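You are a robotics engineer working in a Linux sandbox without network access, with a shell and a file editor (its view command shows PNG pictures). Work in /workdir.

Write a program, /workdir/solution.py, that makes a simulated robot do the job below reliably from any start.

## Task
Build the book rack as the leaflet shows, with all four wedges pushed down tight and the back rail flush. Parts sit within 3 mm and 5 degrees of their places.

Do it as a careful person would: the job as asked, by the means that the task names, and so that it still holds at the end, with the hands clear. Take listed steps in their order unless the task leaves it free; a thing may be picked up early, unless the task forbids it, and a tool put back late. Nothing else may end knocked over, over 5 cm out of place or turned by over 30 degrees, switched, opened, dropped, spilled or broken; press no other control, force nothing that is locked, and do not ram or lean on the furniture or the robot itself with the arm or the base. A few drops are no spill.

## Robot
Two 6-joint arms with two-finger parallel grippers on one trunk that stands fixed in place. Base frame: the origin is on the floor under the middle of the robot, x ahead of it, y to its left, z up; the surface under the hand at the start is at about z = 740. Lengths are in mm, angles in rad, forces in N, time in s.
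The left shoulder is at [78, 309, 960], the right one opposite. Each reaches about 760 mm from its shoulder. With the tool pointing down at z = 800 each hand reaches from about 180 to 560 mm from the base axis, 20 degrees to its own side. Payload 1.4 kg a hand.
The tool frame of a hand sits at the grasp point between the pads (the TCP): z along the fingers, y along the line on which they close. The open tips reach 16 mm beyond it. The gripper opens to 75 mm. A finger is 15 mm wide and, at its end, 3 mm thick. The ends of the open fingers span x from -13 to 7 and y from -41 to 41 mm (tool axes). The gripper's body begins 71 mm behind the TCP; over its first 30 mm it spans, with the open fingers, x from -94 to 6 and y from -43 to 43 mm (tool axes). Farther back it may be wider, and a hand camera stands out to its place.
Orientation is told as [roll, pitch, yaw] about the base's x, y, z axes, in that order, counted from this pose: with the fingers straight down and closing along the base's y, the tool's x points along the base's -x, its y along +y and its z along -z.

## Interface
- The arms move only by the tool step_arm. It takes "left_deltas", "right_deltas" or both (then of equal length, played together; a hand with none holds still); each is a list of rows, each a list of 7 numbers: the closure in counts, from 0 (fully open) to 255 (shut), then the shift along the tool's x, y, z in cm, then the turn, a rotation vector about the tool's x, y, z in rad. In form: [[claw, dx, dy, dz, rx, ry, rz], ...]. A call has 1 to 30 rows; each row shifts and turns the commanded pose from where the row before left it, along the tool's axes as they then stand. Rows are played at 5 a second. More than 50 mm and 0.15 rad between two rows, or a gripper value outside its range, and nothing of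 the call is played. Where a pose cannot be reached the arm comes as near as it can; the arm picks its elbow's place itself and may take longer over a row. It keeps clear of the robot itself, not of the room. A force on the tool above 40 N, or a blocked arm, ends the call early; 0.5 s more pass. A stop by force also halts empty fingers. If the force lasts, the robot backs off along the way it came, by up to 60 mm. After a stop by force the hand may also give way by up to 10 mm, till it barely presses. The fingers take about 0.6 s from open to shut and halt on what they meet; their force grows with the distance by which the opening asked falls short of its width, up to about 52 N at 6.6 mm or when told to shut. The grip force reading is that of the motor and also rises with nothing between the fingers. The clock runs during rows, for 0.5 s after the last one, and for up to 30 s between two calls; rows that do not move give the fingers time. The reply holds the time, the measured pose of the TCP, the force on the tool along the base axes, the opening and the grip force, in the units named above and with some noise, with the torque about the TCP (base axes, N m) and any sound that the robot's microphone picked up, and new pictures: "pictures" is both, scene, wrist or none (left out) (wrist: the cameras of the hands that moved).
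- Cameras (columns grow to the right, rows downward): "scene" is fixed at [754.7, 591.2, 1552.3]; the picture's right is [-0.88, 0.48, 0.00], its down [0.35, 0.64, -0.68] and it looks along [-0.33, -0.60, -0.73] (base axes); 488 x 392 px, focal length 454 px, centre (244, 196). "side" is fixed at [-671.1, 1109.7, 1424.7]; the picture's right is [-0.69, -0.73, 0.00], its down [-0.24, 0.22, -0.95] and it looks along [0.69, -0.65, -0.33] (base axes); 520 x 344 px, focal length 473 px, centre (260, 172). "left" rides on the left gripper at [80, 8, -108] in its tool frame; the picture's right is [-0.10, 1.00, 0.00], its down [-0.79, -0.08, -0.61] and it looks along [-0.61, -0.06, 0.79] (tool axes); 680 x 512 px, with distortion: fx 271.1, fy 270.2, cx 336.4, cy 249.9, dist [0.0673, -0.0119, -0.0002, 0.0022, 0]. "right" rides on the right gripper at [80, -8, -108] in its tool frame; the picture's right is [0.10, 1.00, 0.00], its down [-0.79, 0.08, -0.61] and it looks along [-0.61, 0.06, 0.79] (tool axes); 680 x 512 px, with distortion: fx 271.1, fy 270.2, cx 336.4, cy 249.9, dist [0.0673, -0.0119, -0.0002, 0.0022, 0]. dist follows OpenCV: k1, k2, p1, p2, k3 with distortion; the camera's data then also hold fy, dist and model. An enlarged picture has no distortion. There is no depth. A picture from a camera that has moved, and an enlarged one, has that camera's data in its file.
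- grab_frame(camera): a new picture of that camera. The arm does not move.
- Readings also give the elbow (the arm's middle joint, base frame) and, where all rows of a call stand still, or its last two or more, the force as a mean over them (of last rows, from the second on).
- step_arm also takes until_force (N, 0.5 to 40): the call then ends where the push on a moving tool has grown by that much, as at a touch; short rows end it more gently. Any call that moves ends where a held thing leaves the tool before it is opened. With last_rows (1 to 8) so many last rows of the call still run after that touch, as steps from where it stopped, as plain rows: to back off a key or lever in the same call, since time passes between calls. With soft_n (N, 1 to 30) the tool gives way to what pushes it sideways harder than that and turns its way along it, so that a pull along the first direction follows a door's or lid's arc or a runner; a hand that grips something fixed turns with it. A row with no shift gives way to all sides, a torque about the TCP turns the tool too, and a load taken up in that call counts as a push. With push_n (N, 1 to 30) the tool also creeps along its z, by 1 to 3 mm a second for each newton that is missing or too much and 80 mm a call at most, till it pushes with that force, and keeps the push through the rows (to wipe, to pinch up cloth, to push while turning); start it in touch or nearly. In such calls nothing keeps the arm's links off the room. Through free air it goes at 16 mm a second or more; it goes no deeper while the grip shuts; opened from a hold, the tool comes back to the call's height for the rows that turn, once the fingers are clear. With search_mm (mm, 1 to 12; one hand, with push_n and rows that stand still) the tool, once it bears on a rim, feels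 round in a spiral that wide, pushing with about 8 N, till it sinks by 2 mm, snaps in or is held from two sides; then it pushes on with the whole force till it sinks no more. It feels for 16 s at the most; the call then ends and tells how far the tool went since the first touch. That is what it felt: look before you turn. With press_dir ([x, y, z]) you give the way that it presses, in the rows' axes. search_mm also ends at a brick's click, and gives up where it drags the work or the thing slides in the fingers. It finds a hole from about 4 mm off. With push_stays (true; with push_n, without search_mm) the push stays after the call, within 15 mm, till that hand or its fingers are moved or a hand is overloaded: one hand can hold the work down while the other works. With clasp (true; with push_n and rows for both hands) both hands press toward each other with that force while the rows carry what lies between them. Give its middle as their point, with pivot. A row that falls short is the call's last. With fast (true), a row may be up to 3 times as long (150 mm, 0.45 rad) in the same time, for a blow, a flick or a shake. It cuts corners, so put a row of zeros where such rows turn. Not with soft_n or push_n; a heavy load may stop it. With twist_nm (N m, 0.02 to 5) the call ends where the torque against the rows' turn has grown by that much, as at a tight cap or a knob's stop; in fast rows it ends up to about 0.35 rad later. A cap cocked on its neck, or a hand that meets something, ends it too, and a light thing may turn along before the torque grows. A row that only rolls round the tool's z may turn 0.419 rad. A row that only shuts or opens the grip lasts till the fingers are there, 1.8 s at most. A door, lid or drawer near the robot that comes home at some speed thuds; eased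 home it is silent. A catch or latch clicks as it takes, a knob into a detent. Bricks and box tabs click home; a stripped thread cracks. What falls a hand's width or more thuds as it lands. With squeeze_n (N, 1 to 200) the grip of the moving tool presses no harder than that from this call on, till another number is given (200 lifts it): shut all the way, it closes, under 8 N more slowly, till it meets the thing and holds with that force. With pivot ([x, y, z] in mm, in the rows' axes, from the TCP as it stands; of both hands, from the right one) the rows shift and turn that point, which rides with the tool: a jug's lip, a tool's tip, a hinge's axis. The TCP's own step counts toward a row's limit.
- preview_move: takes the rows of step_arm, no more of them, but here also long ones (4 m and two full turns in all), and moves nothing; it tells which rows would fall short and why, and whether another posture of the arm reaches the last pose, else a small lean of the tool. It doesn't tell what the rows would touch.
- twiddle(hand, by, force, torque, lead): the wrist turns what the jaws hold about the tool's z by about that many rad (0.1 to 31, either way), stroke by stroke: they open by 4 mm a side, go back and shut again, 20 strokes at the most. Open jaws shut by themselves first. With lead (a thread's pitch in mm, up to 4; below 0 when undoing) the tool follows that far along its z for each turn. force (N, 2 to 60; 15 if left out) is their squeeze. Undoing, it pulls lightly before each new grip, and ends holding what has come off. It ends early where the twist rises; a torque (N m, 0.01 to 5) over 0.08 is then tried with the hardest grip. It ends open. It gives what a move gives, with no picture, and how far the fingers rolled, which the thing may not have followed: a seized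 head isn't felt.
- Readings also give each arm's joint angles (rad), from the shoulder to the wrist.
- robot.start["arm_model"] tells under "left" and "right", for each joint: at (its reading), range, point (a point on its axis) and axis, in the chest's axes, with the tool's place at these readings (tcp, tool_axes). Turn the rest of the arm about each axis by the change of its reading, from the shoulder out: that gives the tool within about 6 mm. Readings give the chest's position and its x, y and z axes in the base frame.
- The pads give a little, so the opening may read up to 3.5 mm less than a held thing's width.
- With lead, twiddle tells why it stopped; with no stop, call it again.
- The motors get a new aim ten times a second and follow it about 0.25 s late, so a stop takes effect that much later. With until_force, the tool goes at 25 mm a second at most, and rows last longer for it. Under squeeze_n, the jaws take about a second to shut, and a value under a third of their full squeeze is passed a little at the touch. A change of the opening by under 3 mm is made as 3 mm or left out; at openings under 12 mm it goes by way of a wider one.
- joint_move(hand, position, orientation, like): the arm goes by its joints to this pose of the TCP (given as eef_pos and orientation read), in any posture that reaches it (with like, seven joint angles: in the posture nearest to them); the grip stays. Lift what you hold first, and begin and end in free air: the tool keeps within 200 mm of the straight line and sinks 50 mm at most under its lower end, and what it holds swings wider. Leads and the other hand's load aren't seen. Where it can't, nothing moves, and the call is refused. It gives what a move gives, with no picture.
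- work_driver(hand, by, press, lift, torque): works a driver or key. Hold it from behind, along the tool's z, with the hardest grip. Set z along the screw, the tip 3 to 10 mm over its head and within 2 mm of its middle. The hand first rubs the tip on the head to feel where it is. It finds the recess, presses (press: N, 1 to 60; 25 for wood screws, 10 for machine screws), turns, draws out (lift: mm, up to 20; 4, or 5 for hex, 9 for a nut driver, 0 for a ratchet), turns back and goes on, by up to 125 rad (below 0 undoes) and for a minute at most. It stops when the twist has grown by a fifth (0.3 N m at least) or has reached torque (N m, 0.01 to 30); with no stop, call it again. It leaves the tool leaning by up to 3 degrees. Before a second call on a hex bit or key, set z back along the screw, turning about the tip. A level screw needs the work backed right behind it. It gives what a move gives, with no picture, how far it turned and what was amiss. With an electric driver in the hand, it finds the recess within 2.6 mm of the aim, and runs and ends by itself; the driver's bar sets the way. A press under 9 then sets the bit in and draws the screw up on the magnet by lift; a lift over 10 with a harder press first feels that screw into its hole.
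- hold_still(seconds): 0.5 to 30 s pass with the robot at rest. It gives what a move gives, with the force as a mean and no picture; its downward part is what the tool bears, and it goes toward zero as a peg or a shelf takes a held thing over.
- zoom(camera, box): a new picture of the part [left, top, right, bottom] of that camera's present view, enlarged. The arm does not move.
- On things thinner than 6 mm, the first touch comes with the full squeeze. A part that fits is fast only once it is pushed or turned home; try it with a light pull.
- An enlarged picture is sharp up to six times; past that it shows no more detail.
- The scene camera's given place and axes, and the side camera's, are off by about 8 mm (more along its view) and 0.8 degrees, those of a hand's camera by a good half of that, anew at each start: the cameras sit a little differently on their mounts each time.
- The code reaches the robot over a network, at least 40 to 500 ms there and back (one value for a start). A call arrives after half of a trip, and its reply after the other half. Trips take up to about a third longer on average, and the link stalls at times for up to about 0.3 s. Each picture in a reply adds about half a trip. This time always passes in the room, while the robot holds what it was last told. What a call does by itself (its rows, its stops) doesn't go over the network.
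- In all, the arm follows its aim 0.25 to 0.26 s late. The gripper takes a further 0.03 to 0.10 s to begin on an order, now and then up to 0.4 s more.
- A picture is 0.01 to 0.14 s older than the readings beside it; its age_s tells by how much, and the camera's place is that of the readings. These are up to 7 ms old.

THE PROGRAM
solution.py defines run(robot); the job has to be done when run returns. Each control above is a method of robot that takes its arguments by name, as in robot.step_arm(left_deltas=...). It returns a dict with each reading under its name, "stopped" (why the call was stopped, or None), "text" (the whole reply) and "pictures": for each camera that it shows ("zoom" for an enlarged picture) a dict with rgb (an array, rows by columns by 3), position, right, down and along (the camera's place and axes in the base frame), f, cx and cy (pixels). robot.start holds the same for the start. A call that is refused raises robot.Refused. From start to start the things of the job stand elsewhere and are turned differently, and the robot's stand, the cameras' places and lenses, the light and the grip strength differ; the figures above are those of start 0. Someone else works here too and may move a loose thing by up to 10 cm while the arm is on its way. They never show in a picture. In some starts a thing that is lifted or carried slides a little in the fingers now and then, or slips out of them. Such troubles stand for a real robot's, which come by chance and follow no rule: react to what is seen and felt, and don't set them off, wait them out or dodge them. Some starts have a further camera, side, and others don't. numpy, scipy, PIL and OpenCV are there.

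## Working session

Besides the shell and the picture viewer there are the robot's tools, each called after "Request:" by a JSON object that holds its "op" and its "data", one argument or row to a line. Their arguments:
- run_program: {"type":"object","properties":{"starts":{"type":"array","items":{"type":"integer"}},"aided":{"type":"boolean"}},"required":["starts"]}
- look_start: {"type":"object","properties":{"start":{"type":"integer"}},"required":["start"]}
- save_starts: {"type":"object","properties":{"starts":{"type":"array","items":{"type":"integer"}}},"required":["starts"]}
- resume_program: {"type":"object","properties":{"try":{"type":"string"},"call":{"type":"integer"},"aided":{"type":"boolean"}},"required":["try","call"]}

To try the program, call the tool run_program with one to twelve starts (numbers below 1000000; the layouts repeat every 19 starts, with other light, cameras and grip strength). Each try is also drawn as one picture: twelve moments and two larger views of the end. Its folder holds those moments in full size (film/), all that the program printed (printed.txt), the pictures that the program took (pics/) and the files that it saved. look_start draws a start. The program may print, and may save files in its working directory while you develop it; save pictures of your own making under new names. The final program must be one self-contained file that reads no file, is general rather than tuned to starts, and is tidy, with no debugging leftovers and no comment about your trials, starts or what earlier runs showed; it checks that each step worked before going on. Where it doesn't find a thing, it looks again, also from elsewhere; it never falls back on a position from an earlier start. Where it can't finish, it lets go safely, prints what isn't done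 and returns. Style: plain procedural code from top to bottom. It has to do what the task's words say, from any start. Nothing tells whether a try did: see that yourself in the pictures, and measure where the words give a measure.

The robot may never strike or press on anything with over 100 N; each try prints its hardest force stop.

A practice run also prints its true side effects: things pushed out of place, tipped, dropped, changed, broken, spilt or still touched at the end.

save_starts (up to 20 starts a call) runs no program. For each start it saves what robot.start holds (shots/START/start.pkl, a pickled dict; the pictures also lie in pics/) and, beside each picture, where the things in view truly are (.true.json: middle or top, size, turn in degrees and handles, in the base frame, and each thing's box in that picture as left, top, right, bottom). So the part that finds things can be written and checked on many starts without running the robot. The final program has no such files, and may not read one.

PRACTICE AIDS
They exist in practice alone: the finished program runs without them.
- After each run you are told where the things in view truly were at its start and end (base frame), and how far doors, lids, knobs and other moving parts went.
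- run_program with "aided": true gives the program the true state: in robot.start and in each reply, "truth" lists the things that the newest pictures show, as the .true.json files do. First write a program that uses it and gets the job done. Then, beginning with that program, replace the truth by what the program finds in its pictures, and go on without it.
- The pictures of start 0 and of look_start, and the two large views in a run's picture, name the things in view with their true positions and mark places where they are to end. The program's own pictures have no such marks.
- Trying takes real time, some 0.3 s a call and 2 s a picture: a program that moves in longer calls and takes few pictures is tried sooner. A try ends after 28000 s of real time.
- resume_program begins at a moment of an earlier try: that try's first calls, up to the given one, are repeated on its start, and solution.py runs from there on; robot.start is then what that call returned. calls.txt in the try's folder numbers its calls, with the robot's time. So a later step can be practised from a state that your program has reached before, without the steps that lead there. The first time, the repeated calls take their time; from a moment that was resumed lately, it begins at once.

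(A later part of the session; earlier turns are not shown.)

Request:
{"op": "run_program", "data": {
  "starts": [9]
}}

```text
start 9: the program ran to its end; ended at 2 s after 9 calls; force stops 0; side effects: none; picture: runs/002_start9/film.png
truly, at the start (base frame, mm): maple shelf middle [565.0, 182.0, 759.0], turned 134.0 degrees; walnut end board middle [565.0, 355.0, 806.0], turned -90.0 degrees; walnut end board middle [565.0, -215.0, 806.0], turned -90.0 degrees; cherry wedge middle [390.0, 360.0, 782.0], turned -90.0 degrees; cherry wedge middle [390.0, 310.0, 782.0], turned -90.0 degrees; cherry wedge middle [390.0, 260.0, 782.0], turned -90.0 degrees; cherry wedge middle [390.0, 210.0, 782.0], turned -90.0 degrees; cherry divider middle [565.0, -285.0, 793.0], turned -90.0 degrees; notched back rail middle [404.0, -173.0, 754.0], turned 78.0 degrees; cherry cap middle [420.0, 590.0, 749.0], turned -90.0 degrees; cherry cap middle [475.0, 590.0, 749.0], turned -90.0 degrees; notched strip middle [420.0, 700.0, 748.0], turned -90.0 degrees; cherry cap middle [530.0, 590.0, 749.0], turned -90.0 degrees; notched strip middle [475.0, 700.0, 748.0], turned -90.0 degrees; grooved post middle [420.0, 830.0, 826.0], turned -180.0 degrees; notched strip middle [530.0, 700.0, 748.0], turned -90.0 degrees
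truly, at the end (base frame, mm): maple shelf middle [565.0, 182.0, 759.0], turned 134.0 degrees; walnut end board middle [565.0, 355.0, 806.0], turned -90.0 degrees; walnut end board middle [565.0, -215.0, 806.0], turned -90.0 degrees; cherry wedge middle [390.0, 360.0, 782.0], turned -90.0 degrees; cherry wedge middle [390.0, 310.0, 782.0], turned -90.0 degrees; cherry wedge middle [390.0, 260.0, 782.0], turned -90.0 degrees; cherry wedge middle [390.0, 210.0, 782.0], turned -90.0 degrees; cherry divider middle [565.0, -285.0, 793.0], turned -90.0 degrees; notched back rail middle [404.0, -173.0, 754.0], turned 78.0 degrees; cherry cap middle [420.0, 590.0, 749.0], turned -90.0 degrees; cherry cap middle [475.0, 590.0, 749.0], turned -90.0 degrees; notched strip middle [420.0, 700.0, 748.0], turned -90.0 degrees; cherry cap middle [530.0, 590.0, 749.0], turned -90.0 degrees; notched strip middle [475.0, 700.0, 748.0], turned -90.0 degrees; grooved post middle [420.0, 830.0, 826.0], turned -180.0 degrees; notched strip middle [530.0, 700.0, 748.0], turned -90.0 degrees
188 ,  0.6561, -0.7309]), 'along': array([ 0.2013, -0.7026, -0.6825]), 'f': 747.4, 'cx': 398.5, 'cy': 222.1, 'age_s': 0.065} (392, 488, 3)
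3.27 times; it has an f, cx and cy of its own
{'position': array([ 371.7,  770.4, 1530.9]), 'right': array([-0.9613, -0.2754,  0.    ]), 'down': array([-0.188 ,  0.6561, -0.7309]), 'along': array([ 0.2013, -0.7026, -0.6825]), 'f': 1494.9, 'cx': 797.1, 'cy': 280.9, 'age_s': 0.092} (392, 488, 3)
3.27 times; it has an f, cx and cy of its own
{'position': array([ 371.7,  770.4, 1530.9]), 'right': array([-0.9613, -0.2754,  0.    ]), 'down': array([-0.188 ,  0.6561, -0.7309]), 'along': array([ 0.2013, -0.7026, -0.6825]), 'f': 1494.9, 'cx': 649.1, 'cy': 411.6, 'age_s': 0.082} (392, 488, 3)
3.02 times; it has an f, cx and cy of its own
{'position': array([ 371.7,  770.4, 1530.9]), 'right': array([-0.9613, -0.2754,  0.    ]), 'down': array([-0.188 ,  0.6561, -0.7309]), 'along': array([ 0.2013, -0.7026, -0.6825]), 'f': 1379.9, 'cx': 663.1, 'cy': 78.4, 'age_s': 0.032} (392, 488, 3)
2.61 times; it has an f, cx and cy of its own
{'position': array([ 371.7,  770.4, 1530.9]), 'right': array([-0.9613, -0.2754,  0.    ]), 'down': array([-0.188 ,  0.6561, -0.7309]), 'along': array([ 0.2013, -0.7026, -0.6825]), 'f': 1195.9, 'cx': 215.3, 'cy': 15.7, 'age_s': 0.059} (392, 488, 3)
4.36 times; it has an f, cx and cy of its own
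{'position': array([ 371.7,  770.4, 1530.9]), 'right': array([-0.9613, -0.2754,  0.    ]), 'down': array([-0.188 ,  0.6561, -0.7309]), 'along': array([ 0.2013, -0.7026, -0.6825]), 'f': 1993.1, 'cx': 87.2, 'cy': 418.1, 'age_s': 0.096} (392, 488, 3)
3.49 times; it has an f, cx and cy of its own
{'position': array([ 371.7,  770.4, 1530.9]), 'right': array([-0.9613, -0.2754,  0.    ]), 'down': array([-0.188 ,  0.6561, -0.7309]), 'along': array([ 0.2013, -0.7026, -0.6825]), 'f': 1595.1, 'cx': 397.4, 'cy': -291.2, 'age_s': 0.056} (392, 488, 3)
3.50 times; it has an f, cx and cy of its own
{'position': array([ 371.7,  770.4, 1530.9]), 'right': array([-0.9613, -0.2754,  0.    ]), 'down': array([-0.188 ,  0.6561, -0.7309]), 'along': array([ 0.2013, -0.7026, -0.6825]), 'f': 1601.6, 'cx': -179.5, 'cy': -294.0, 'age_s': 0.083} (392, 488, 3)
4.90 times; it has an f, cx and cy of its own
{'position': array([ 371.7,  770.4, 1530.9]), 'right': array([-0.9613, -0.2754,  0.    ]), 'down': array([-0.188 ,  0.6561, -0.7309]), 'along': array([ 0.2013, -0.7026, -0.6825]), 'f': 2242.3, 'cx': -177.4, 'cy': 225.4, 'age_s': 0.053} (392, 488, 3)
```

```bash
cd /workdir; ls -R runs/002_start9 | head -50; python3 -c "
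from PIL import Image
import glob
fs=sorted(glob.glob('runs/002_start9/pics/*zoom.png'))
W=Image.new('RGB',(488*3,392*3))
for s,f in enumerate(fs):
    W.paste(Image.open(f),((s%3)*488,(s//3)*392))
W.save('/workdir/pics/m.png')
"
```

```text
runs/002_start9:
calls.txt
film
film.png
pics
printed.txt
solution.py

runs/002_start9/film:
00_0s.png
01_0s.png
02_0s.png
03_0s.png
04_0s.png
05_0s.png
06_2s.png
07_2s.png
08_2s.png
09_2s.png
10_2s.png
11_2s.png

runs/002_start9/pics:
000_left.json
000_left.png
000_right.json
000_right.png
000_scene.json
000_scene.png
000_side.json
000_side.png
001_zoom.json
001_zoom.png
002_zoom.json
002_zoom.png
003_zoom.json
003_zoom.png
004_zoom.json
004_zoom.png
005_zoom.json
005_zoom.png
006_zoom.json
006_zoom.png
007_zoom.json
007_zoom.png
008_zoom.json
008_zoom.png
009_zoom.json
009_zoom.png
```

View /workdir/pics/m.png

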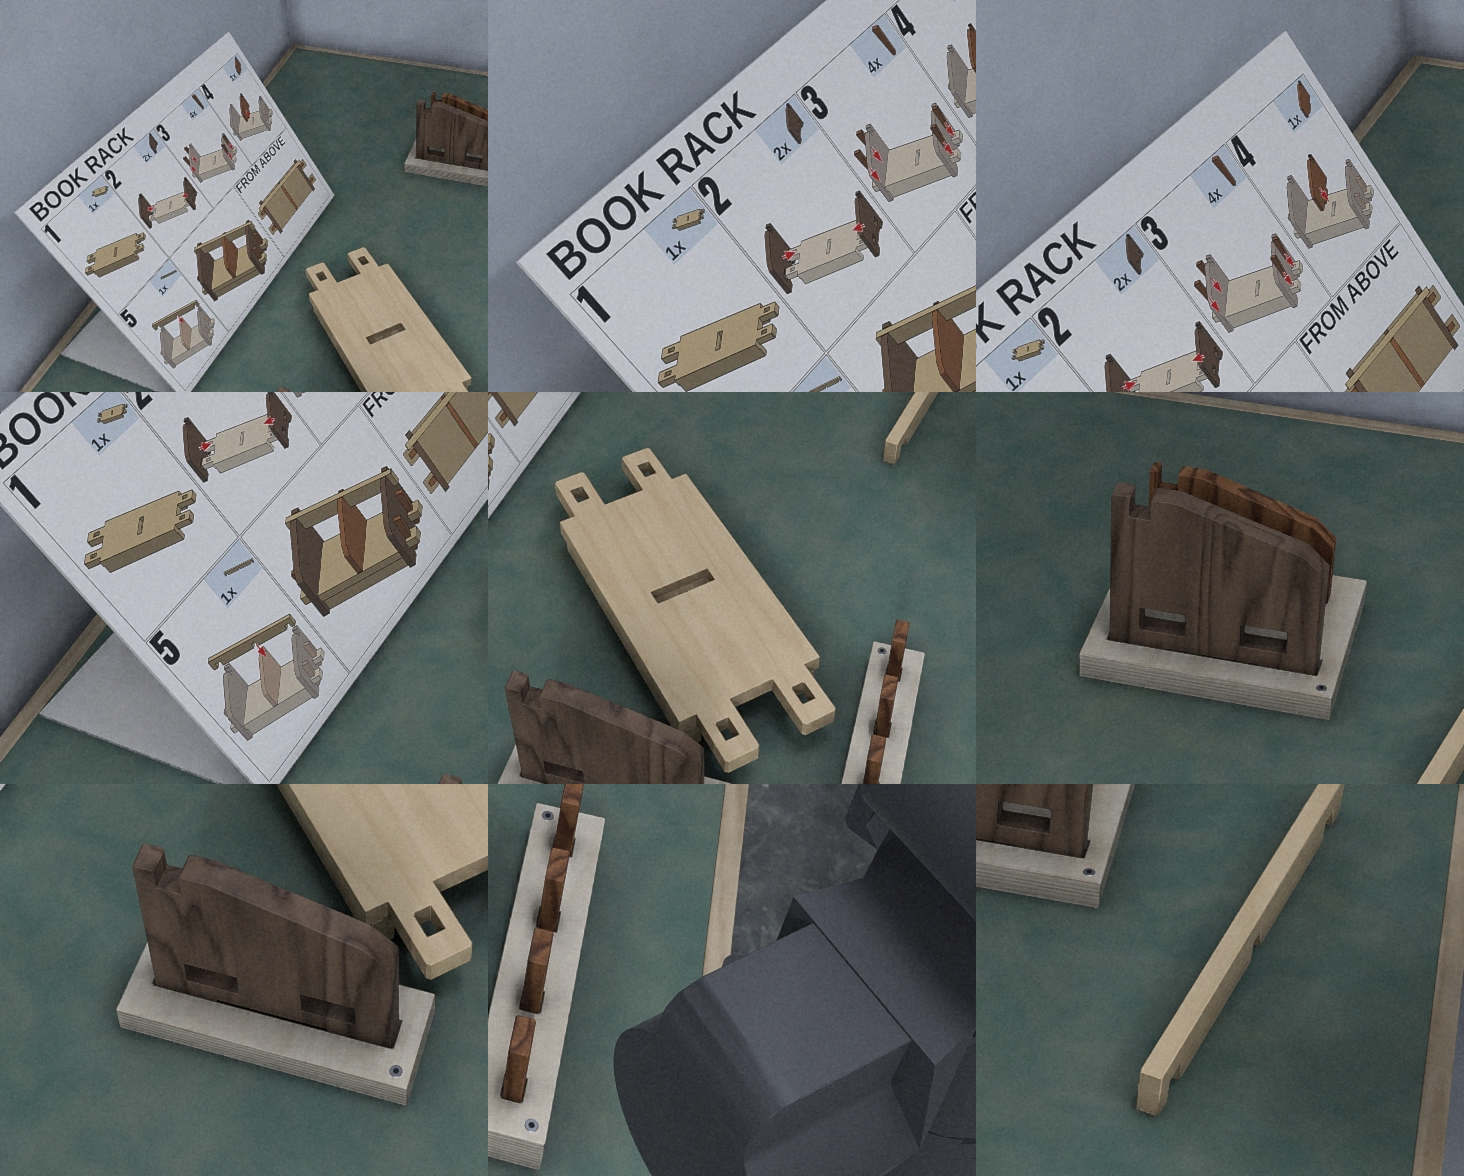

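```bash
mkdir -p /workdir/dev; cd /workdir; cat > dev/kin.py <<'EOF'
import numpy as np
from scipy.spatial.transform import Rotation as Rot
R0=np.diag([-1.,1,-1])
def rpy2R(o): return Rot.from_euler('xyz',o).as_matrix()@R0
def R2rpy(R): return Rot.from_matrix(R@R0).as_euler('xyz')
def rv(v): return Rot.from_rotvec(v).as_matrix()
def lg(R): return Rot.from_matrix(R).as_rotvec()
def T(R,p):
    M=np.eye(4);M[:3,:3]=R;M[:3,3]=p;return M
def pose(r,h): return T(rpy2R(r[h+'_orientation']),r[h+'_eef_pos'])
J=[0,1,3,4,5,6]
class Arm:
    def __init__(s,start,h):
        m=start['arm_model'][h]
        s.at=np.array(m['at'])[J];s.rng=np.array(m['range'])[J]
        s.pt=np.array(m['point'])[J]+[0,0,960];s.ax=np.array(m['axis'])[J]
        s.ax/=np.linalg.norm(s.ax,axis=1)[:,None]
        u,_,v=np.linalg.svd(np.array(m['tool_axes']).T)
        s.T0=T(u@v,np.array(m['tcp'])+[0,0,960])
    def fk(s,q,jac=False):
        M=np.eye(4);P=[];A=[]
        for i in range(6):
            P.append(M[:3,:3]@s.pt[i]+M[:3,3]);A.append(M[:3,:3]@s.ax[i])
            R=rv(s.ax[i]*(q[i]-s.at[i]));M=M@T(R,s.pt[i]-R@s.pt[i])
        M=M@s.T0
        if not jac:return M
        P=np.array(P);A=np.array(A)
        return M,np.vstack([np.cross(A,M[:3,3]-P).T,A.T]),P
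    def ik(s,G,q=None,margin=0.0):
        q=s.at.copy() if q is None else q.copy()
        W=np.array([1,1,1,300,300,300.])
        for it in range(60):
            M,Jm,_=s.fk(q,True)
            e=np.r_[G[:3,3]-M[:3,3],lg(G[:3,:3]@M[:3,:3].T)]*W
            if np.abs(e).max()<0.05:break
            Jw=Jm*W[:,None]
            d=np.linalg.solve(Jw.T@Jw+100*np.eye(6),Jw.T@e)
            d*=min(1,0.3/np.abs(d).max())
            q=np.clip(q+d,s.rng[:,0]+margin,s.rng[:,1]-margin)
        return q,np.linalg.norm(e)
EOF
cat > solution.py <<'EOF'
import sys,pickle,time,os
sys.path.insert(0,'/workdir/dev')
import numpy as np
from kin import *
np.set_printoptions(precision=2,suppress=True,linewidth=150)
def run(robot):
    print(os.getcwd(), os.cpu_count(), [a for a in dir(robot) if not a.startswith('_')])
    r=robot.start
    h='right'
    cmd=pose(r,h)
    def show(r,tag):
        M=pose(r,h)
        print(tag,'t',r['t'],'p',M[:3,3],'err',M[:3,3]-cmd[:3,3],np.degrees(lg(M[:3,:3]@cmd[:3,:3].T)),'F',r[h+'_ft_force'],r['stopped'])
    def go(G,n=None,**kw):
        nonlocal cmd
        d=np.linalg.norm(G[:3,3]-cmd[:3,3]);w=lg(cmd[:3,:3].T@G[:3,:3])
        n=n or int(max(1,np.ceil(d/25),np.ceil(np.linalg.norm(w)/0.1)))
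        rows=[];R=cmd[:3,:3]
        for i in range(n):
            rows.append([0]+list(R.T@(G[:3,3]-cmd[:3,3])/n/10)+list(w/n));R=R@rv(w/n)
        r=robot.step_arm(right_deltas=rows,**kw);cmd=G.copy();return r
    r=go(cmd);print(r['text']);show(r,'zero')
    r=go(cmd);show(r,'zero')
    G=T(rpy2R([0,-0.5,0.3]),[480,-100,930])
    r=go(G);show(r,'far')
    r=go(G);show(r,'zero')
    r=robot.hold_still(seconds=2);show(r,'hold');print(r['text'])
    for ax in range(3):
        for s in [1]*8+[-1]*16+[1]*8:
            G=cmd.copy();G[ax,3]+=s
            r=go(G);show(r,'step%d %d'%(ax,s))
EOF
```

```text
(no output)
```

Request:
{"op": "run_program", "data": {
  "starts": [9]
}}

```text
start 9: the program ran to its end; ended at 87 s after 101 calls; force stops 0; side effects: none; picture: runs/003_start9/film.png
truly, at the start (base frame, mm): maple shelf middle [565.0, 182.0, 759.0], turned 134.0 degrees; walnut end board middle [565.0, 355.0, 806.0], turned -90.0 degrees; walnut end board middle [565.0, -215.0, 806.0], turned -90.0 degrees; cherry wedge middle [390.0, 360.0, 782.0], turned -90.0 degrees; cherry wedge middle [390.0, 310.0, 782.0], turned -90.0 degrees; cherry wedge middle [390.0, 260.0, 782.0], turned -90.0 degrees; cherry wedge middle [390.0, 210.0, 782.0], turned -90.0 degrees; cherry divider middle [565.0, -285.0, 793.0], turned -90.0 degrees; notched back rail middle [404.0, -173.0, 754.0], turned 78.0 degrees; cherry cap middle [420.0, 590.0, 749.0], turned -90.0 degrees; cherry cap middle [475.0, 590.0, 749.0], turned -90.0 degrees; notched strip middle [420.0, 700.0, 748.0], turned -90.0 degrees; cherry cap middle [530.0, 590.0, 749.0], turned -90.0 degrees; notched strip middle [475.0, 700.0, 748.0], turned -90.0 degrees; grooved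 post middle [420.0, 830.0, 826.0], turned -180.0 degrees; notched strip middle [530.0, 700.0, 748.0], turned -90.0 degrees
truly, at the end (base frame, mm): maple shelf middle [565.0, 182.0, 759.0], turned 134.0 degrees; walnut end board middle [565.0, 355.0, 806.0], turned -90.0 degrees; walnut end board middle [565.0, -215.0, 806.0], turned -90.0 degrees; cherry wedge middle [390.0, 360.0, 782.0], turned -90.0 degrees; cherry wedge middle [390.0, 310.0, 782.0], turned -90.0 degrees; cherry wedge middle [390.0, 260.0, 782.0], turned -90.0 degrees; cherry wedge middle [390.0, 210.0, 782.0], turned -90.0 degrees; cherry divider middle [565.0, -285.0, 793.0], turned -90.0 degrees; notched back rail middle [404.0, -173.0, 754.0], turned 78.0 degrees; cherry cap middle [420.0, 590.0, 749.0], turned -90.0 degrees; cherry cap middle [475.0, 590.0, 749.0], turned -90.0 degrees; notched strip middle [420.0, 700.0, 748.0], turned -90.0 degrees; cherry cap middle [530.0, 590.0, 749.0], turned -90.0 degrees; notched strip middle [475.0, 700.0, 748.0], turned -90.0 degrees; grooved post middle [420.0, 830.0, 826.0], turned -180.0 degrees; cherry cap middle [585.0, 590.0, 749.0], turned -90.0 degrees
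r [-1.6 -2.5 -7.3] [-0.43  0.53 -0.31] F [-3.1, -2.6, -2.4] None
step2 -1 t 68.7 p [ 478.4 -102.5  929.8] err [-1.6 -2.5 -6.2] [-0.43  0.53 -0.31] F [-3.2, -2.6, -2.7] None
step2 -1 t 69.5 p [ 478.5 -102.4  929.8] err [-1.5 -2.4 -5.2] [-0.41  0.47 -0.31] F [-3.8, -1.3, -1.7] None
step2 -1 t 70.3 p [ 478.5 -102.3  929.9] err [-1.5 -2.3 -4.1] [-0.41  0.47 -0.31] F [-2.4, -1.4, -1.8] None
step2 -1 t 71.1 p [ 478.6 -102.4  930.1] err [-1.4 -2.4 -2.9] [-0.41  0.47 -0.31] F [-2.2, -1.6, -1.3] None
step2 -1 t 71.9 p [ 478.6 -102.3  930.1] err [-1.4 -2.3 -1.9] [-0.41  0.47 -0.31] F [-1.3, -0.7, -0.7] None
step2 -1 t 72.8 p [ 478.6 -102.2  930.1] err [-1.4 -2.2 -0.9] [-0.41  0.47 -0.31] F [0.0, -0.2, 0.4] None
step2 -1 t 73.7 p [ 478.6 -102.2  930.1] err [-1.4 -2.2  0.1] [-0.41  0.47 -0.31] F [0.4, 0.6, 0.1] None
step2 -1 t 74.6 p [ 478.6 -102.2  930. ] err [-1.4 -2.2  1. ] [-0.41  0.47 -0.31] F [0.1, 0.0, 1.6] None
step2 -1 t 75.4 p [ 478.6 -102.1  930. ] err [-1.4 -2.1  2. ] [-0.41  0.47 -0.31] F [0.2, 0.1, -0.1] None
step2 -1 t 76.2 p [ 478.8 -102.   930. ] err [-1.2 -2.   3. ] [-0.38  0.36 -0.31] F [3.1, 1.0, 1.4] None
step2 -1 t 77.1 p [ 479.1 -101.4  930.2] err [-0.9 -1.4  4.2] [-0.29  0.27 -0.28] F [2.4, 0.8, 2.5] None
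step2 -1 t 77.9 p [ 480.  -101.2  930.4] err [ 0.  -1.2  5.4] [-0.18  0.07 -0.25] F [2.8, 1.5, 2.3] None
step2 -1 t 78.8 p [ 479.6 -101.5  929. ] err [-0.4 -1.5  5. ] [-0.21  0.17 -0.25] F [3.7, 0.8, 3.2] None
step2 -1 t 79.5 p [ 479.2 -101.9  927.5] err [-0.8 -1.9  4.5] [-0.21  0.17 -0.25] F [3.8, 1.3, 2.6] None
step2 -1 t 80.4 p [ 479.6 -101.   927.7] err [-0.4 -1.   5.7] [-0.16  0.01 -0.25] F [3.0, 2.0, 3.3] None
step2 1 t 81.2 p [ 479.8 -101.   927.7] err [-0.2 -1.   4.7] [-0.16  0.01 -0.25] F [2.9, 1.3, 2.8] None
step2 1 t 82.0 p [ 479.8 -101.1  927.6] err [-0.2 -1.1  3.6] [-0.16  0.01 -0.25] F [2.5, 0.3, 1.8] None
step2 1 t 82.9 p [ 479.7 -101.1  927.5] err [-0.3 -1.1  2.5] [-0.16  0.01 -0.25] F [2.1, 1.1, 1.5] None
step2 1 t 83.7 p [ 479.7 -101.1  927.5] err [-0.3 -1.1  1.5] [-0.16  0.01 -0.25] F [0.7, 0.1, 1.3] None
step2 1 t 84.5 p [ 479.7 -101.2  927.5] err [-0.3 -1.2  0.5] [-0.16  0.01 -0.25] F [-0.2, -0.8, 0.4] None
step2 1 t 85.3 p [ 479.8 -101.2  927.5] err [-0.2 -1.2 -0.5] [-0.16  0.01 -0.25] F [-2.6, -0.4, -0.1] None
step2 1 t 86.1 p [ 479.7 -101.1  927.6] err [-0.3 -1.1 -1.4] [-0.16  0.01 -0.25] F [-0.2, -0.8, -0.8] None
step2 1 t 86.9 p [ 479.8 -101.1  927.6] err [-0.2 -1.1 -2.4] [-0.16  0.01 -0.25] F [-2.9, -1.1, -1.3] None
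```

```bash
cd /workdir; head -c 2600 runs/003_start9/printed.txt; grep -E "^step[012]" runs/003_start9/printed.txt | awk 'NR<=76' | cut -c1-120 | sed 's/ p \[[^]]*\]//; s/  */ /g'
```

```text
/workdir/runs/003_start9 2 ['Refused', 'start']
t: 0.8
left_eef_pos: [233.1, 495.2, 972.4]
left_orientation: [0.007, 0.01, 0.014]
left_ft_force: [0.6, 0.2, -0.8]
left_mean force: [-0.32, 0.27, 0.07]
left_ft_torque: [0.01, 0.02, -0.01]
left_opening: 75.0
left_finger_force: 0.2
left_joint angles: [-0.728, 0.08, 0.0, 1.775, 1.29, 1.583, -0.714]
left_elbow: [91.0, 327.1, 1223.2]
right_eef_pos: [269.5, -50.5, 975.4]
right_orientation: [-0.002, -0.015, 0.021]
right_ft_force: [0.2, 0.0, 0.4]
right_mean force: [0.06, 0.28, -0.01]
right_ft_torque: [0.04, 0.0, 0.0]
right_opening: 75.0
right_finger_force: 0.1
right_joint angles: [0.785, 0.314, 0.0, 1.477, 1.34, 1.583, 0.764]
right_elbow: [132.1, -228.0, 1211.0]
right joints allow a turn about the tool's z of: [1.222, -2.967]
chest position: [-0.1, -0.0, 960.2]
chest axes: [[1.0, 0.0, 0.0], [0.0, 1.0, 0.0], [0.0, 0.0, 1.0]]
zero t 0.8 p [269.5 -50.5 975.4] err [-0.1  0.1  0. ] [ 0.   -0.    0.11] F [0.2, 0.0, 0.4] None
zero t 1.6 p [269.5 -50.5 975.4] err [-0.1  0.1  0. ] [ 0.   -0.    0.11] F [0.1, 0.4, -0.2] None
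far t 4.1 p [ 473.7 -102.6  940.1] err [-6.3 -2.6 10.1] [ 0.31  0.57 -1.36] F [-2.5, 0.1, 2.6] None
zero t 4.9 p [ 476.9 -101.8  940.8] err [-3.1 -1.8 10.8] [ 0.24 -0.29 -0.72] F [-1.5, 0.0, 2.4] None
hold t 7.5 p [ 476.8 -101.8  940.4] err [-3.2 -1.8 10.4] [ 0.24 -0.29 -0.72] F [-0.1, 0.6, 1.4] None
t: 7.5
left_eef_pos: [233.0, 495.3, 972.4]
left_orientation: [0.007, 0.01, 0.014]
left_ft_force: [-1.1, -0.3, 0.0]
left_mean force: [0.06, 0.07, 0.08]
left_ft_torque: [0.0, -0.01, -0.04]
left_opening: 75.0
left_finger_force: 0.1
left_joint angles: [-0.728, 0.08, 0.0, 1.775, 1.29, 1.583, -0.714]
left_elbow: [91.0, 327.1, 1223.2]
right_eef_pos: [476.8, -101.8, 940.4]
right_orientation: [0.003, -0.506, 0.286]
right_ft_force: [-0.1, 0.6, 1.4]
right_mean force: [-0.91, 0.23, 2.15]
right_ft_torque: [-0.06, 0.1, -0.09]
right_opening: 75.0
right_finger_force: 0.0
right_joint angles: [0.459, 0.445, 0.0, 1.471, 0.726, 1.651, 0.15]
right_elbow: [179.8, -241.2, 1197.8]
chest position: [-0.1, -0.0, 960.2]
chest axes: [[1.0, 0.0, 0.0], [0.0, 1.0, 0.0], [0.0, 0.0, 1.0]]
step0 1 t 8.3 p [ 476.8 -101.9  940.3] err [-4.2 -1.9 10.3] [ 0.24 -0.29 -0.72] F [-1.9, -0.4, 1.8] None
step0 1 t 9.1 p [ 476.8 -101.5  938.8] err [-5.2 -1.5  8.8] [ 0.13 -0.08 -0.63] F [-2.6, -0.7, 1.6] None
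step0 1 t 10.2 p [ 476.9 -101.9  937.6] err [-6.1 -1.9  7.6] [ 0.08  0.08 -0.63] F [-4.1, -1.1, 0.3] None
step0 1 t 11.0 p [ 477.  -101.9  936.1] err [-7.  -1.9  6.1] [-0.07  0.22 -0.69] F [-6.1, -2.1, 0.3] None
step0 1 t 11.8 p [ 476.9 -102.1  932.6] step0 1 t 8.3 err [-4.2 -1.9 10.3] [ 0.24 -0.29 -0.72] F [-1.9, -0.4, 1.8] None
step0 1 t 9.1 err [-5.2 -1.5 8.8] [ 0.13 -0.08 -0.63] F [-2.6, -0.7, 1.6] None
step0 1 t 10.2 err [-6.1 -1.9 7.6] [ 0.08 0.08 -0.63] F [-4.1, -1.1, 0.3] None
step0 1 t 11.0 err [-7. -1.9 6.1] [-0.07 0.22 -0.69] F [-6.1, -2.1, 0.3] None
step0 1 t 11.8 err [-8.1 -2.1 2.6] [-0.18 0.6 -0.69] F [-7.6, -3.0, -0.9] None
step0 1 t 12.7 err [-8.8 -1.8 1.7] [-0.31 0.68 -0.63] F [-7.4, -3.3, -1.5] None
step0 1 t 13.5 err [-9.1 -1.6 1.1] [-0.35 0.79 -0.51] F [-8.3, -3.5, -2.8] None
step0 1 t 14.3 err [-8.9 -1.2 2.2] [-0.28 0.57 -0.57] F [-9.3, -3.1, -3.3] None
step0 -1 t 15.1 err [-7.7 -1.3 2.2] [-0.25 0.46 -0.51] F [-7.6, -2.7, -1.4] None
step0 -1 t 15.9 err [-6.7 -1.3 2.3] [-0.25 0.46 -0.51] F [-7.1, -2.3, -1.5] None
step0 -1 t 16.7 err [-5.7 -1.4 2.3] [-0.25 0.46 -0.51] F [-4.8, -1.4, -1.1] None
step0 -1 t 17.6 err [-4.6 -1.4 2.3] [-0.25 0.46 -0.51] F [-3.6, -0.1, -0.6] None
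step0 -1 t 18.4 err [-3.7 -1.3 2.3] [-0.26 0.52 -0.46] F [-1.5, -0.4, 0.2] None
step0 -1 t 19.2 err [-3.1 -0.7 2.3] [-0.31 0.5 -0.48] F [0.7, -0.1, 0.8] None
step0 -1 t 20.0 err [-2.3 -0.2 2.3] [-0.31 0.5 -0.37] F [1.1, 0.3, 1.2] None
step0 -1 t 20.8 err [-1.2 -0.5 2.2] [-0.31 0.5 -0.37] F [2.1, 1.3, 1.9] None
step0 -1 t 21.7 err [-0.5 -0.1 2.2] [-0.31 0.5 -0.37] F [3.8, 1.7, 1.8] None
step0 -1 t 22.5 err [-0.1 -0.9 1. ] [-0.33 0.56 -0.37] F [5.4, 2.3, 2.9] None
step0 -1 t 23.3 err [ 0. -0.8 -0.1] [-0.4 0.78 -0.25] F [5.7, 2.7, 2.3] None
step0 -1 t 24.1 err [-0.7 -1.2 -2.6] [-0.58 1.02 -0.31] F [4.8, 2.4, 1.9] None
step0 -1 t 24.9 err [-0.9 -1.7 -4.2] [-0.65 1.24 -0.25] F [6.3, 2.1, 1.9] None
step0 -1 t 25.7 err [-1. -2.1 -5.2] [-0.79 1.37 -0.3 ] F [6.9, 3.6, 2.8] None
step0 -1 t 26.5 err [-0.1 -2.1 -5.3] [-0.79 1.37 -0.3 ] F [6.4, 2.4, 1.3] None
step0 -1 t 27.3 err [ 0.7 -2.1 -6.3] [-0.83 1.48 -0.3 ] F [7.7, 2.6, 0.5] None
step0 1 t 28.1 err [-0.4 -2.1 -6.3] [-0.83 1.48 -0.3 ] F [6.4, 3.6, 1.0] None
step0 1 t 29.0 err [-1.4 -2.1 -6.3] [-0.83 1.48 -0.3 ] F [5.7, 2.9, 0.3] None
step0 1 t 29.8 err [-2.4 -2. -6.3] [-0.83 1.48 -0.3 ] F [4.7, 2.3, 0.9] None
step0 1 t 30.6 err [-3.2 -2.3 -6.3] [-0.83 1.48 -0.3 ] F [3.5, 0.8, -0.2] None
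step0 1 t 31.6 err [-4.2 -2.3 -6.2] [-0.83 1.48 -0.3 ] F [2.4, 1.2, 0.7] None
step0 1 t 32.4 err [-5. -2.4 -6.2] [-0.83 1.48 -0.3 ] F [1.2, 0.6, -0.5] None
step0 1 t 33.2 err [-5.8 -2.6 -6.1] [-0.83 1.48 -0.36] F [-0.9, -0.1, -1.2] None
step0 1 t 34.1 err [-6.4 -3. -6. ] [-0.83 1.48 -0.36] F [-4.7, -2.0, -2.0] None
step1 1 t 34.9 err [-6.5 -3.6 -5.9] [-0.83 1.48 -0.36] F [-4.4, -2.5, -2.0] None
step1 1 t 35.7 err [-7. -4. -5.8] [-0.83 1.48 -0.3 ] F [-5.3, -2.1, -2.5] None
step1 1 t 36.5 err [-6.8 -4.7 -5.4] [-0.79 1.37 -0.3 ] F [-4.2, -2.5, -2.1] None
step1 1 t 37.3 err [-5.5 -5. -4. ] [-0.61 1.13 -0.25] F [-5.4, -3.3, -1.9] None
step1 1 t 38.1 err [-5.3 -5.7 -3.6] [-0.61 1.13 -0.25] F [-5.4, -3.4, -2.5] None
step1 1 t 39.0 err [-4.5 -6. -2.1] [-0.53 0.86 -0.25] F [-6.8, -3.6, -3.5] None
step1 1 t 39.8 err [-4.8 -5.6 -1.9] [-0.53 0.86 -0.02] F [-6.4, -3.8, -2.8] None
step1 1 t 40.6 err [-3.4 -5.6 0.2] [-0.36 0.49 0.01] F [-6.7, -5.1, -2.4] None
step1 -1 t 41.4 err [-3.3 -4.5 0.3] [-0.36 0.49 0.01] F [-6.4, -4.9, -2.7] None
step1 -1 t 42.2 err [-3.3 -3.5 0.4] [-0.36 0.49 0.01] F [-4.3, -3.0, -1.3] None
step1 -1 t 43.1 err [-3.2 -2.5 0.4] [-0.36 0.49 0.01] F [-3.5, -2.5, -1.2] None
step1 -1 t 43.9 err [-3.1 -1.7 0.4] [-0.33 0.38 -0.11] F [-2.1, 0.3, -0.6] None
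step1 -1 t 44.7 err [-2.7 -1.2 0.5] [-0.33 0.38 -0.11] F [-1.5, -1.1, -0.7] None
step1 -1 t 45.5 err [-2.6 -0.4 0.5] [-0.33 0.38 -0.17] F [1.0, 0.2, 0.7] None
step1 -1 t 46.3 err [-2.3 0. 0.5] [-0.33 0.38 -0.17] F [0.2, 0.2, 0.3] None
step1 -1 t 47.1 err [-2.1 0.6 0.4] [-0.33 0.38 -0.28] F [1.1, 1.4, 0.6] None
step1 -1 t 48.0 err [-2.1 1.5 0.4] [-0.33 0.38 -0.28] F [2.3, 1.4, 0.7] None
step1 -1 t 48.8 err [-2. 2.3 0.2] [-0.26 0.52 -0.23] F [2.5, 2.1, 2.8] None
step1 -1 t 49.6 err [-1.8 2.8 0.2] [-0.26 0.52 -0.23] F [3.1, 2.0, 1.2] None
step1 -1 t 50.4 err [-1.6 3. 0.1] [-0.26 0.52 -0.34] F [3.5, 3.7, 1.3] None
step1 -1 t 51.2 err [-1.5 3.6 0.1] [-0.26 0.52 -0.46] F [4.7, 3.7, 1.4] None
step1 -1 t 52.1 err [-1.5 2.8 -0.9] [-0.33 0.56 -0.6 ] F [4.8, 4.4, 2.6] None
step1 -1 t 52.9 err [-2.3 2.6 -2.1] [-0.51 0.8 -0.54] F [5.4, 4.5, 2.3] None
step1 -1 t 53.8 err [-2.4 2.4 -2.7] [-0.54 0.91 -0.65] F [6.0, 3.5, 2.0] None
step1 1 t 54.6 err [-2.4 1.3 -2.7] [-0.64 0.88 -0.59] F [4.8, 3.1, 1.2] None
step1 1 t 55.4 err [-2.4 0.3 -2.7] [-0.64 0.88 -0.59] F [3.5, 3.0, 1.6] None
step1 1 t 56.2 err [-2.5 -0.6 -2.8] [-0.64 0.88 -0.59] F [3.8, 3.2, 1.7] None
step1 1 t 57.3 err [-2.5 -1.6 -2.8] [-0.64 0.88 -0.59] F [2.3, 1.5, 0.3] None
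step1 1 t 58.1 err [-2.7 -2.2 -2.8] [-0.64 0.88 -0.59] F [1.3, 1.0, 0.2] None
step1 1 t 58.9 err [-2.7 -2.4 -2.9] [-0.64 0.88 -0.48] F [0.8, 0.2, 0.6] None
step1 1 t 59.7 err [-2.8 -3. -2.9] [-0.64 0.88 -0.36] F [0.4, -0.4, -0.9] None
step1 1 t 60.5 err [-3.1 -3.7 -2.7] [-0.64 0.88 -0.36] F [-0.4, -0.2, -0.6] None
step2 1 t 61.3 err [-3.2 -3.5 -3.6] [-0.64 0.88 -0.36] F [-3.1, -0.6, -0.3] None
step2 1 t 62.1 err [-3.1 -3.5 -4.5] [-0.62 0.83 -0.36] F [-2.1, -1.4, -2.1] None
step2 1 t 63.0 err [-3.1 -3.3 -5.4] [-0.62 0.83 -0.36] F [-2.8, -1.8, -1.9] None
step2 1 t 63.8 err [-3. -3.4 -6.3] [-0.62 0.83 -0.36] F [-2.7, -2.4, -2.9] None
step2 1 t 64.6 err [-2.9 -3.4 -7.2] [-0.62 0.83 -0.36] F [-4.4, -2.6, -2.8] None
step2 1 t 65.4 err [-2.4 -3.1 -7.6] [-0.49 0.75 -0.31] F [-3.6, -2.6, -3.1] None
step2 1 t 66.2 err [-1.8 -2.6 -7.6] [-0.43 0.53 -0.31] F [-4.3, -2.3, -3.4] None
step2 1 t 67.0 err [-1.7 -2.6 -8.5] [-0.43 0.53 -0.31] F [-4.5, -2.5, -3.7] None
step2 -1 t 67.8 err [-1.6 -2.5 -7.3] [-0.43 0.53 -0.31] F [-3.1, -2.6, -2.4] None
step2 -1 t 68.7 err [-1.6 -2.5 -6.2] [-0.43 0.53 -0.31] F [-3.2, -2.6, -2.7] None
step2 -1 t 69.5 err [-1.5 -2.4 -5.2] [-0.41 0.47 -0.31] F [-3.8, -1.3, -1.7] None
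step2 -1 t 70.3 err [-1.5 -2.3 -4.1] [-0.41 0.47 -0.31] F [-2.4, -1.4, -1.8] None
```

```bash
cd /workdir; cat > dev/dv.py <<'EOF'
import sys,pickle,time,os
import numpy as np
from kin import *
np.set_printoptions(precision=2,suppress=True,linewidth=150)
class D:
    def __init__(s,robot):
        s.robot=robot;s.r=robot.start;s.log=[]
        s.arm={h:Arm(robot.start,h) for h in('left','right')}
        s.cmd={h:pose(s.r,h) for h in s.arm};s.claw={h:0 for h in s.arm}
    def rec(s,r,tag):
        s.r=r
        s.log.append(dict({k:v for k,v in r.items() if k not in('pictures','text')},tag=tag,cmd={h:s.cmd[h].copy() for h in s.cmd},pics={c:{k:v for k,v in p.items() if k!='rgb'} for c,p in r['pictures'].items()}))
        return r
    def save(s): pickle.dump((s.log,{k:v for k,v in s.robot.start.items() if k!='pictures'}),open('log.pkl','wb'))
    def path(s,h,Gs,tag='',**kw):
        rows=[];C=s.cmd[h]
        for G in Gs:
            rows.append([s.claw[h]]+list(C[:3,:3].T@(G[:3,3]-C[:3,3])/10)+list(lg(C[:3,:3].T@G[:3,:3])));C=G
        s.cmd[h]=C.copy()
        return s.rec(s.robot.step_arm(**{h+'_deltas':rows},**kw),tag)
    def go(s,h,G,step=25,hold=0,tag='',**kw):
        C=s.cmd[h];d=G[:3,3]-C[:3,3];w=lg(C[:3,:3].T@G[:3,:3])
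        n=int(max(1,np.ceil(np.linalg.norm(d)/step),np.ceil(np.linalg.norm(w)/0.12)))
        Gs=[T(C[:3,:3]@rv(w*i/n),C[:3,3]+d*i/n) for i in range(1,n+1)]+[G]*hold
        while len(Gs)>30: s.path(h,Gs[:30]);Gs=Gs[30:]
        return s.path(h,Gs,tag,**kw)
    def q(s,h): return np.array(s.r[h+'_joint angles'])[J]
    def show(s,h,tag=''):
        M=pose(s.r,h);c=s.cmd[h]
        print(tag,'t',s.r['t'],'p',M[:3,3],'err',M[:3,3]-c[:3,3],np.degrees(lg(M[:3,:3]@c[:3,:3].T)),'F',s.r[h+'_ft_force'],'op',s.r[h+'_opening'],s.r['stopped'])
    def view(s,h,target,rpy,dist,up=20):
        R=rpy2R(rpy);a=np.radians(37.6-up)
        cam=np.array([80,8 if h=='left' else -8,-108.])
        return T(R,np.array(target)-R@(cam+dist*np.array([-np.sin(a),0,np.cos(a)])))
    def zoom(s,cam,box): return s.rec(s.robot.zoom(camera=cam,box=[int(b) for b in box]),'zoom')
    def grab(s,cam): return s.rec(s.robot.grab_frame(camera=cam),'grab')
EOF
cat > solution.py <<'EOF'
import sys
sys.path.insert(0,'/workdir/dev')
from dv import *
def run(robot):
    d=D(robot);h='right'
    d.go(h,T(rpy2R([0,-1.1,0]),[560,70,1060]),hold=3,pictures='wrist');d.show(h)
    d.go(h,T(rpy2R([0,-0.9,0]),[600,70,1020]),hold=3,pictures='wrist');d.show(h)
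    d.zoom(h,[170,0,510,256])
    d.zoom(h,[200,60,370,188]);d.zoom(h,[330,60,500,188])
    d.zoom(h,[200,130,370,258]);d.zoom(h,[330,130,500,258])
    d.save()
EOF
cat > dev/mont.py <<'EOF'
import sys
from PIL import Image
cols=int(sys.argv[1]);fs=sys.argv[2:]
ims=[Image.open(f).convert('RGB') for f in fs]
w=max(i.size[0] for i in ims);h=max(i.size[1] for i in ims)
W=Image.new('RGB',(w*cols,h*((len(ims)+cols-1)//cols)))
for s,i in enumerate(ims): W.paste(i,((s%cols)*w,(s//cols)*h))
W.save('/workdir/pics/m.png')
EOF
```

```text
(no output)
```

Request:
{"op": "run_program", "data": {
  "starts": [9]
}}

```text
start 9: the program ran to its end; ended at 6 s after 7 calls; force stops 0; side effects: none; picture: runs/004_start9/film.png
truly, at the start (base frame, mm): maple shelf middle [565.0, 182.0, 759.0], turned 134.0 degrees; walnut end board middle [565.0, 355.0, 806.0], turned -90.0 degrees; walnut end board middle [565.0, -215.0, 806.0], turned -90.0 degrees; cherry wedge middle [390.0, 360.0, 782.0], turned -90.0 degrees; cherry wedge middle [390.0, 310.0, 782.0], turned -90.0 degrees; cherry wedge middle [390.0, 260.0, 782.0], turned -90.0 degrees; cherry wedge middle [390.0, 210.0, 782.0], turned -90.0 degrees; cherry divider middle [565.0, -285.0, 793.0], turned -90.0 degrees; notched back rail middle [404.0, -173.0, 754.0], turned 78.0 degrees; cherry cap middle [420.0, 590.0, 749.0], turned -90.0 degrees; cherry cap middle [475.0, 590.0, 749.0], turned -90.0 degrees; notched strip middle [420.0, 700.0, 748.0], turned -90.0 degrees; cherry cap middle [530.0, 590.0, 749.0], turned -90.0 degrees; notched strip middle [475.0, 700.0, 748.0], turned -90.0 degrees; grooved post middle [420.0, 830.0, 826.0], turned -180.0 degrees; notched strip middle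 [530.0, 700.0, 748.0], turned -90.0 degrees
truly, at the end (base frame, mm): maple shelf middle [565.0, 182.0, 759.0], turned 134.0 degrees; walnut end board middle [565.0, 355.0, 806.0], turned -90.0 degrees; walnut end board middle [565.0, -215.0, 806.0], turned -90.0 degrees; cherry wedge middle [390.0, 360.0, 782.0], turned -90.0 degrees; cherry wedge middle [390.0, 310.0, 782.0], turned -90.0 degrees; cherry wedge middle [390.0, 260.0, 782.0], turned -90.0 degrees; cherry wedge middle [390.0, 210.0, 782.0], turned -90.0 degrees; cherry divider middle [565.0, -285.0, 793.0], turned -90.0 degrees; notched back rail middle [404.0, -173.0, 754.0], turned 78.0 degrees; cherry cap middle [420.0, 590.0, 749.0], turned -90.0 degrees; cherry cap middle [475.0, 590.0, 749.0], turned -90.0 degrees; notched strip middle [420.0, 700.0, 748.0], turned -90.0 degrees; cherry cap middle [530.0, 590.0, 749.0], turned -90.0 degrees; notched strip middle [475.0, 700.0, 748.0], turned -90.0 degrees; book rack leaflet middle [854.0, 106.0, 873.0], turned -96.0 degrees; grooved post middle [420.0, 830.0, 826.0], turned -180.0 degrees
 t 4.0 p [ 550.7   72.4 1077. ] err [-9.3  2.4 17. ] [ 1.82 -0.1   0.88] F [-0.5, -0.3, 2.4] op 75.0 None
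 t 4.9 p [ 560.2   74.5 1063.5] err [-39.8   4.5  43.5] [  1.44 -11.26   0.21] F [-0.8, -0.1, 0.5] op 75.0 None
```

```bash
cd /workdir; d=$(ls -d runs/* | tail -1); ls $d/pics/*.png; python3 dev/mont.py 2 $d/pics/00[1-4]*.png
```

```text
runs/004_start9/pics/000_left.png
runs/004_start9/pics/000_right.png
runs/004_start9/pics/000_scene.png
runs/004_start9/pics/000_side.png
runs/004_start9/pics/001_right.png
runs/004_start9/pics/002_right.png
runs/004_start9/pics/003_zoom.png
runs/004_start9/pics/005_zoom.png
runs/004_start9/pics/006_zoom.png
runs/004_start9/pics/007_zoom.png
runs/004_start9/pics/008_zoom.png
```

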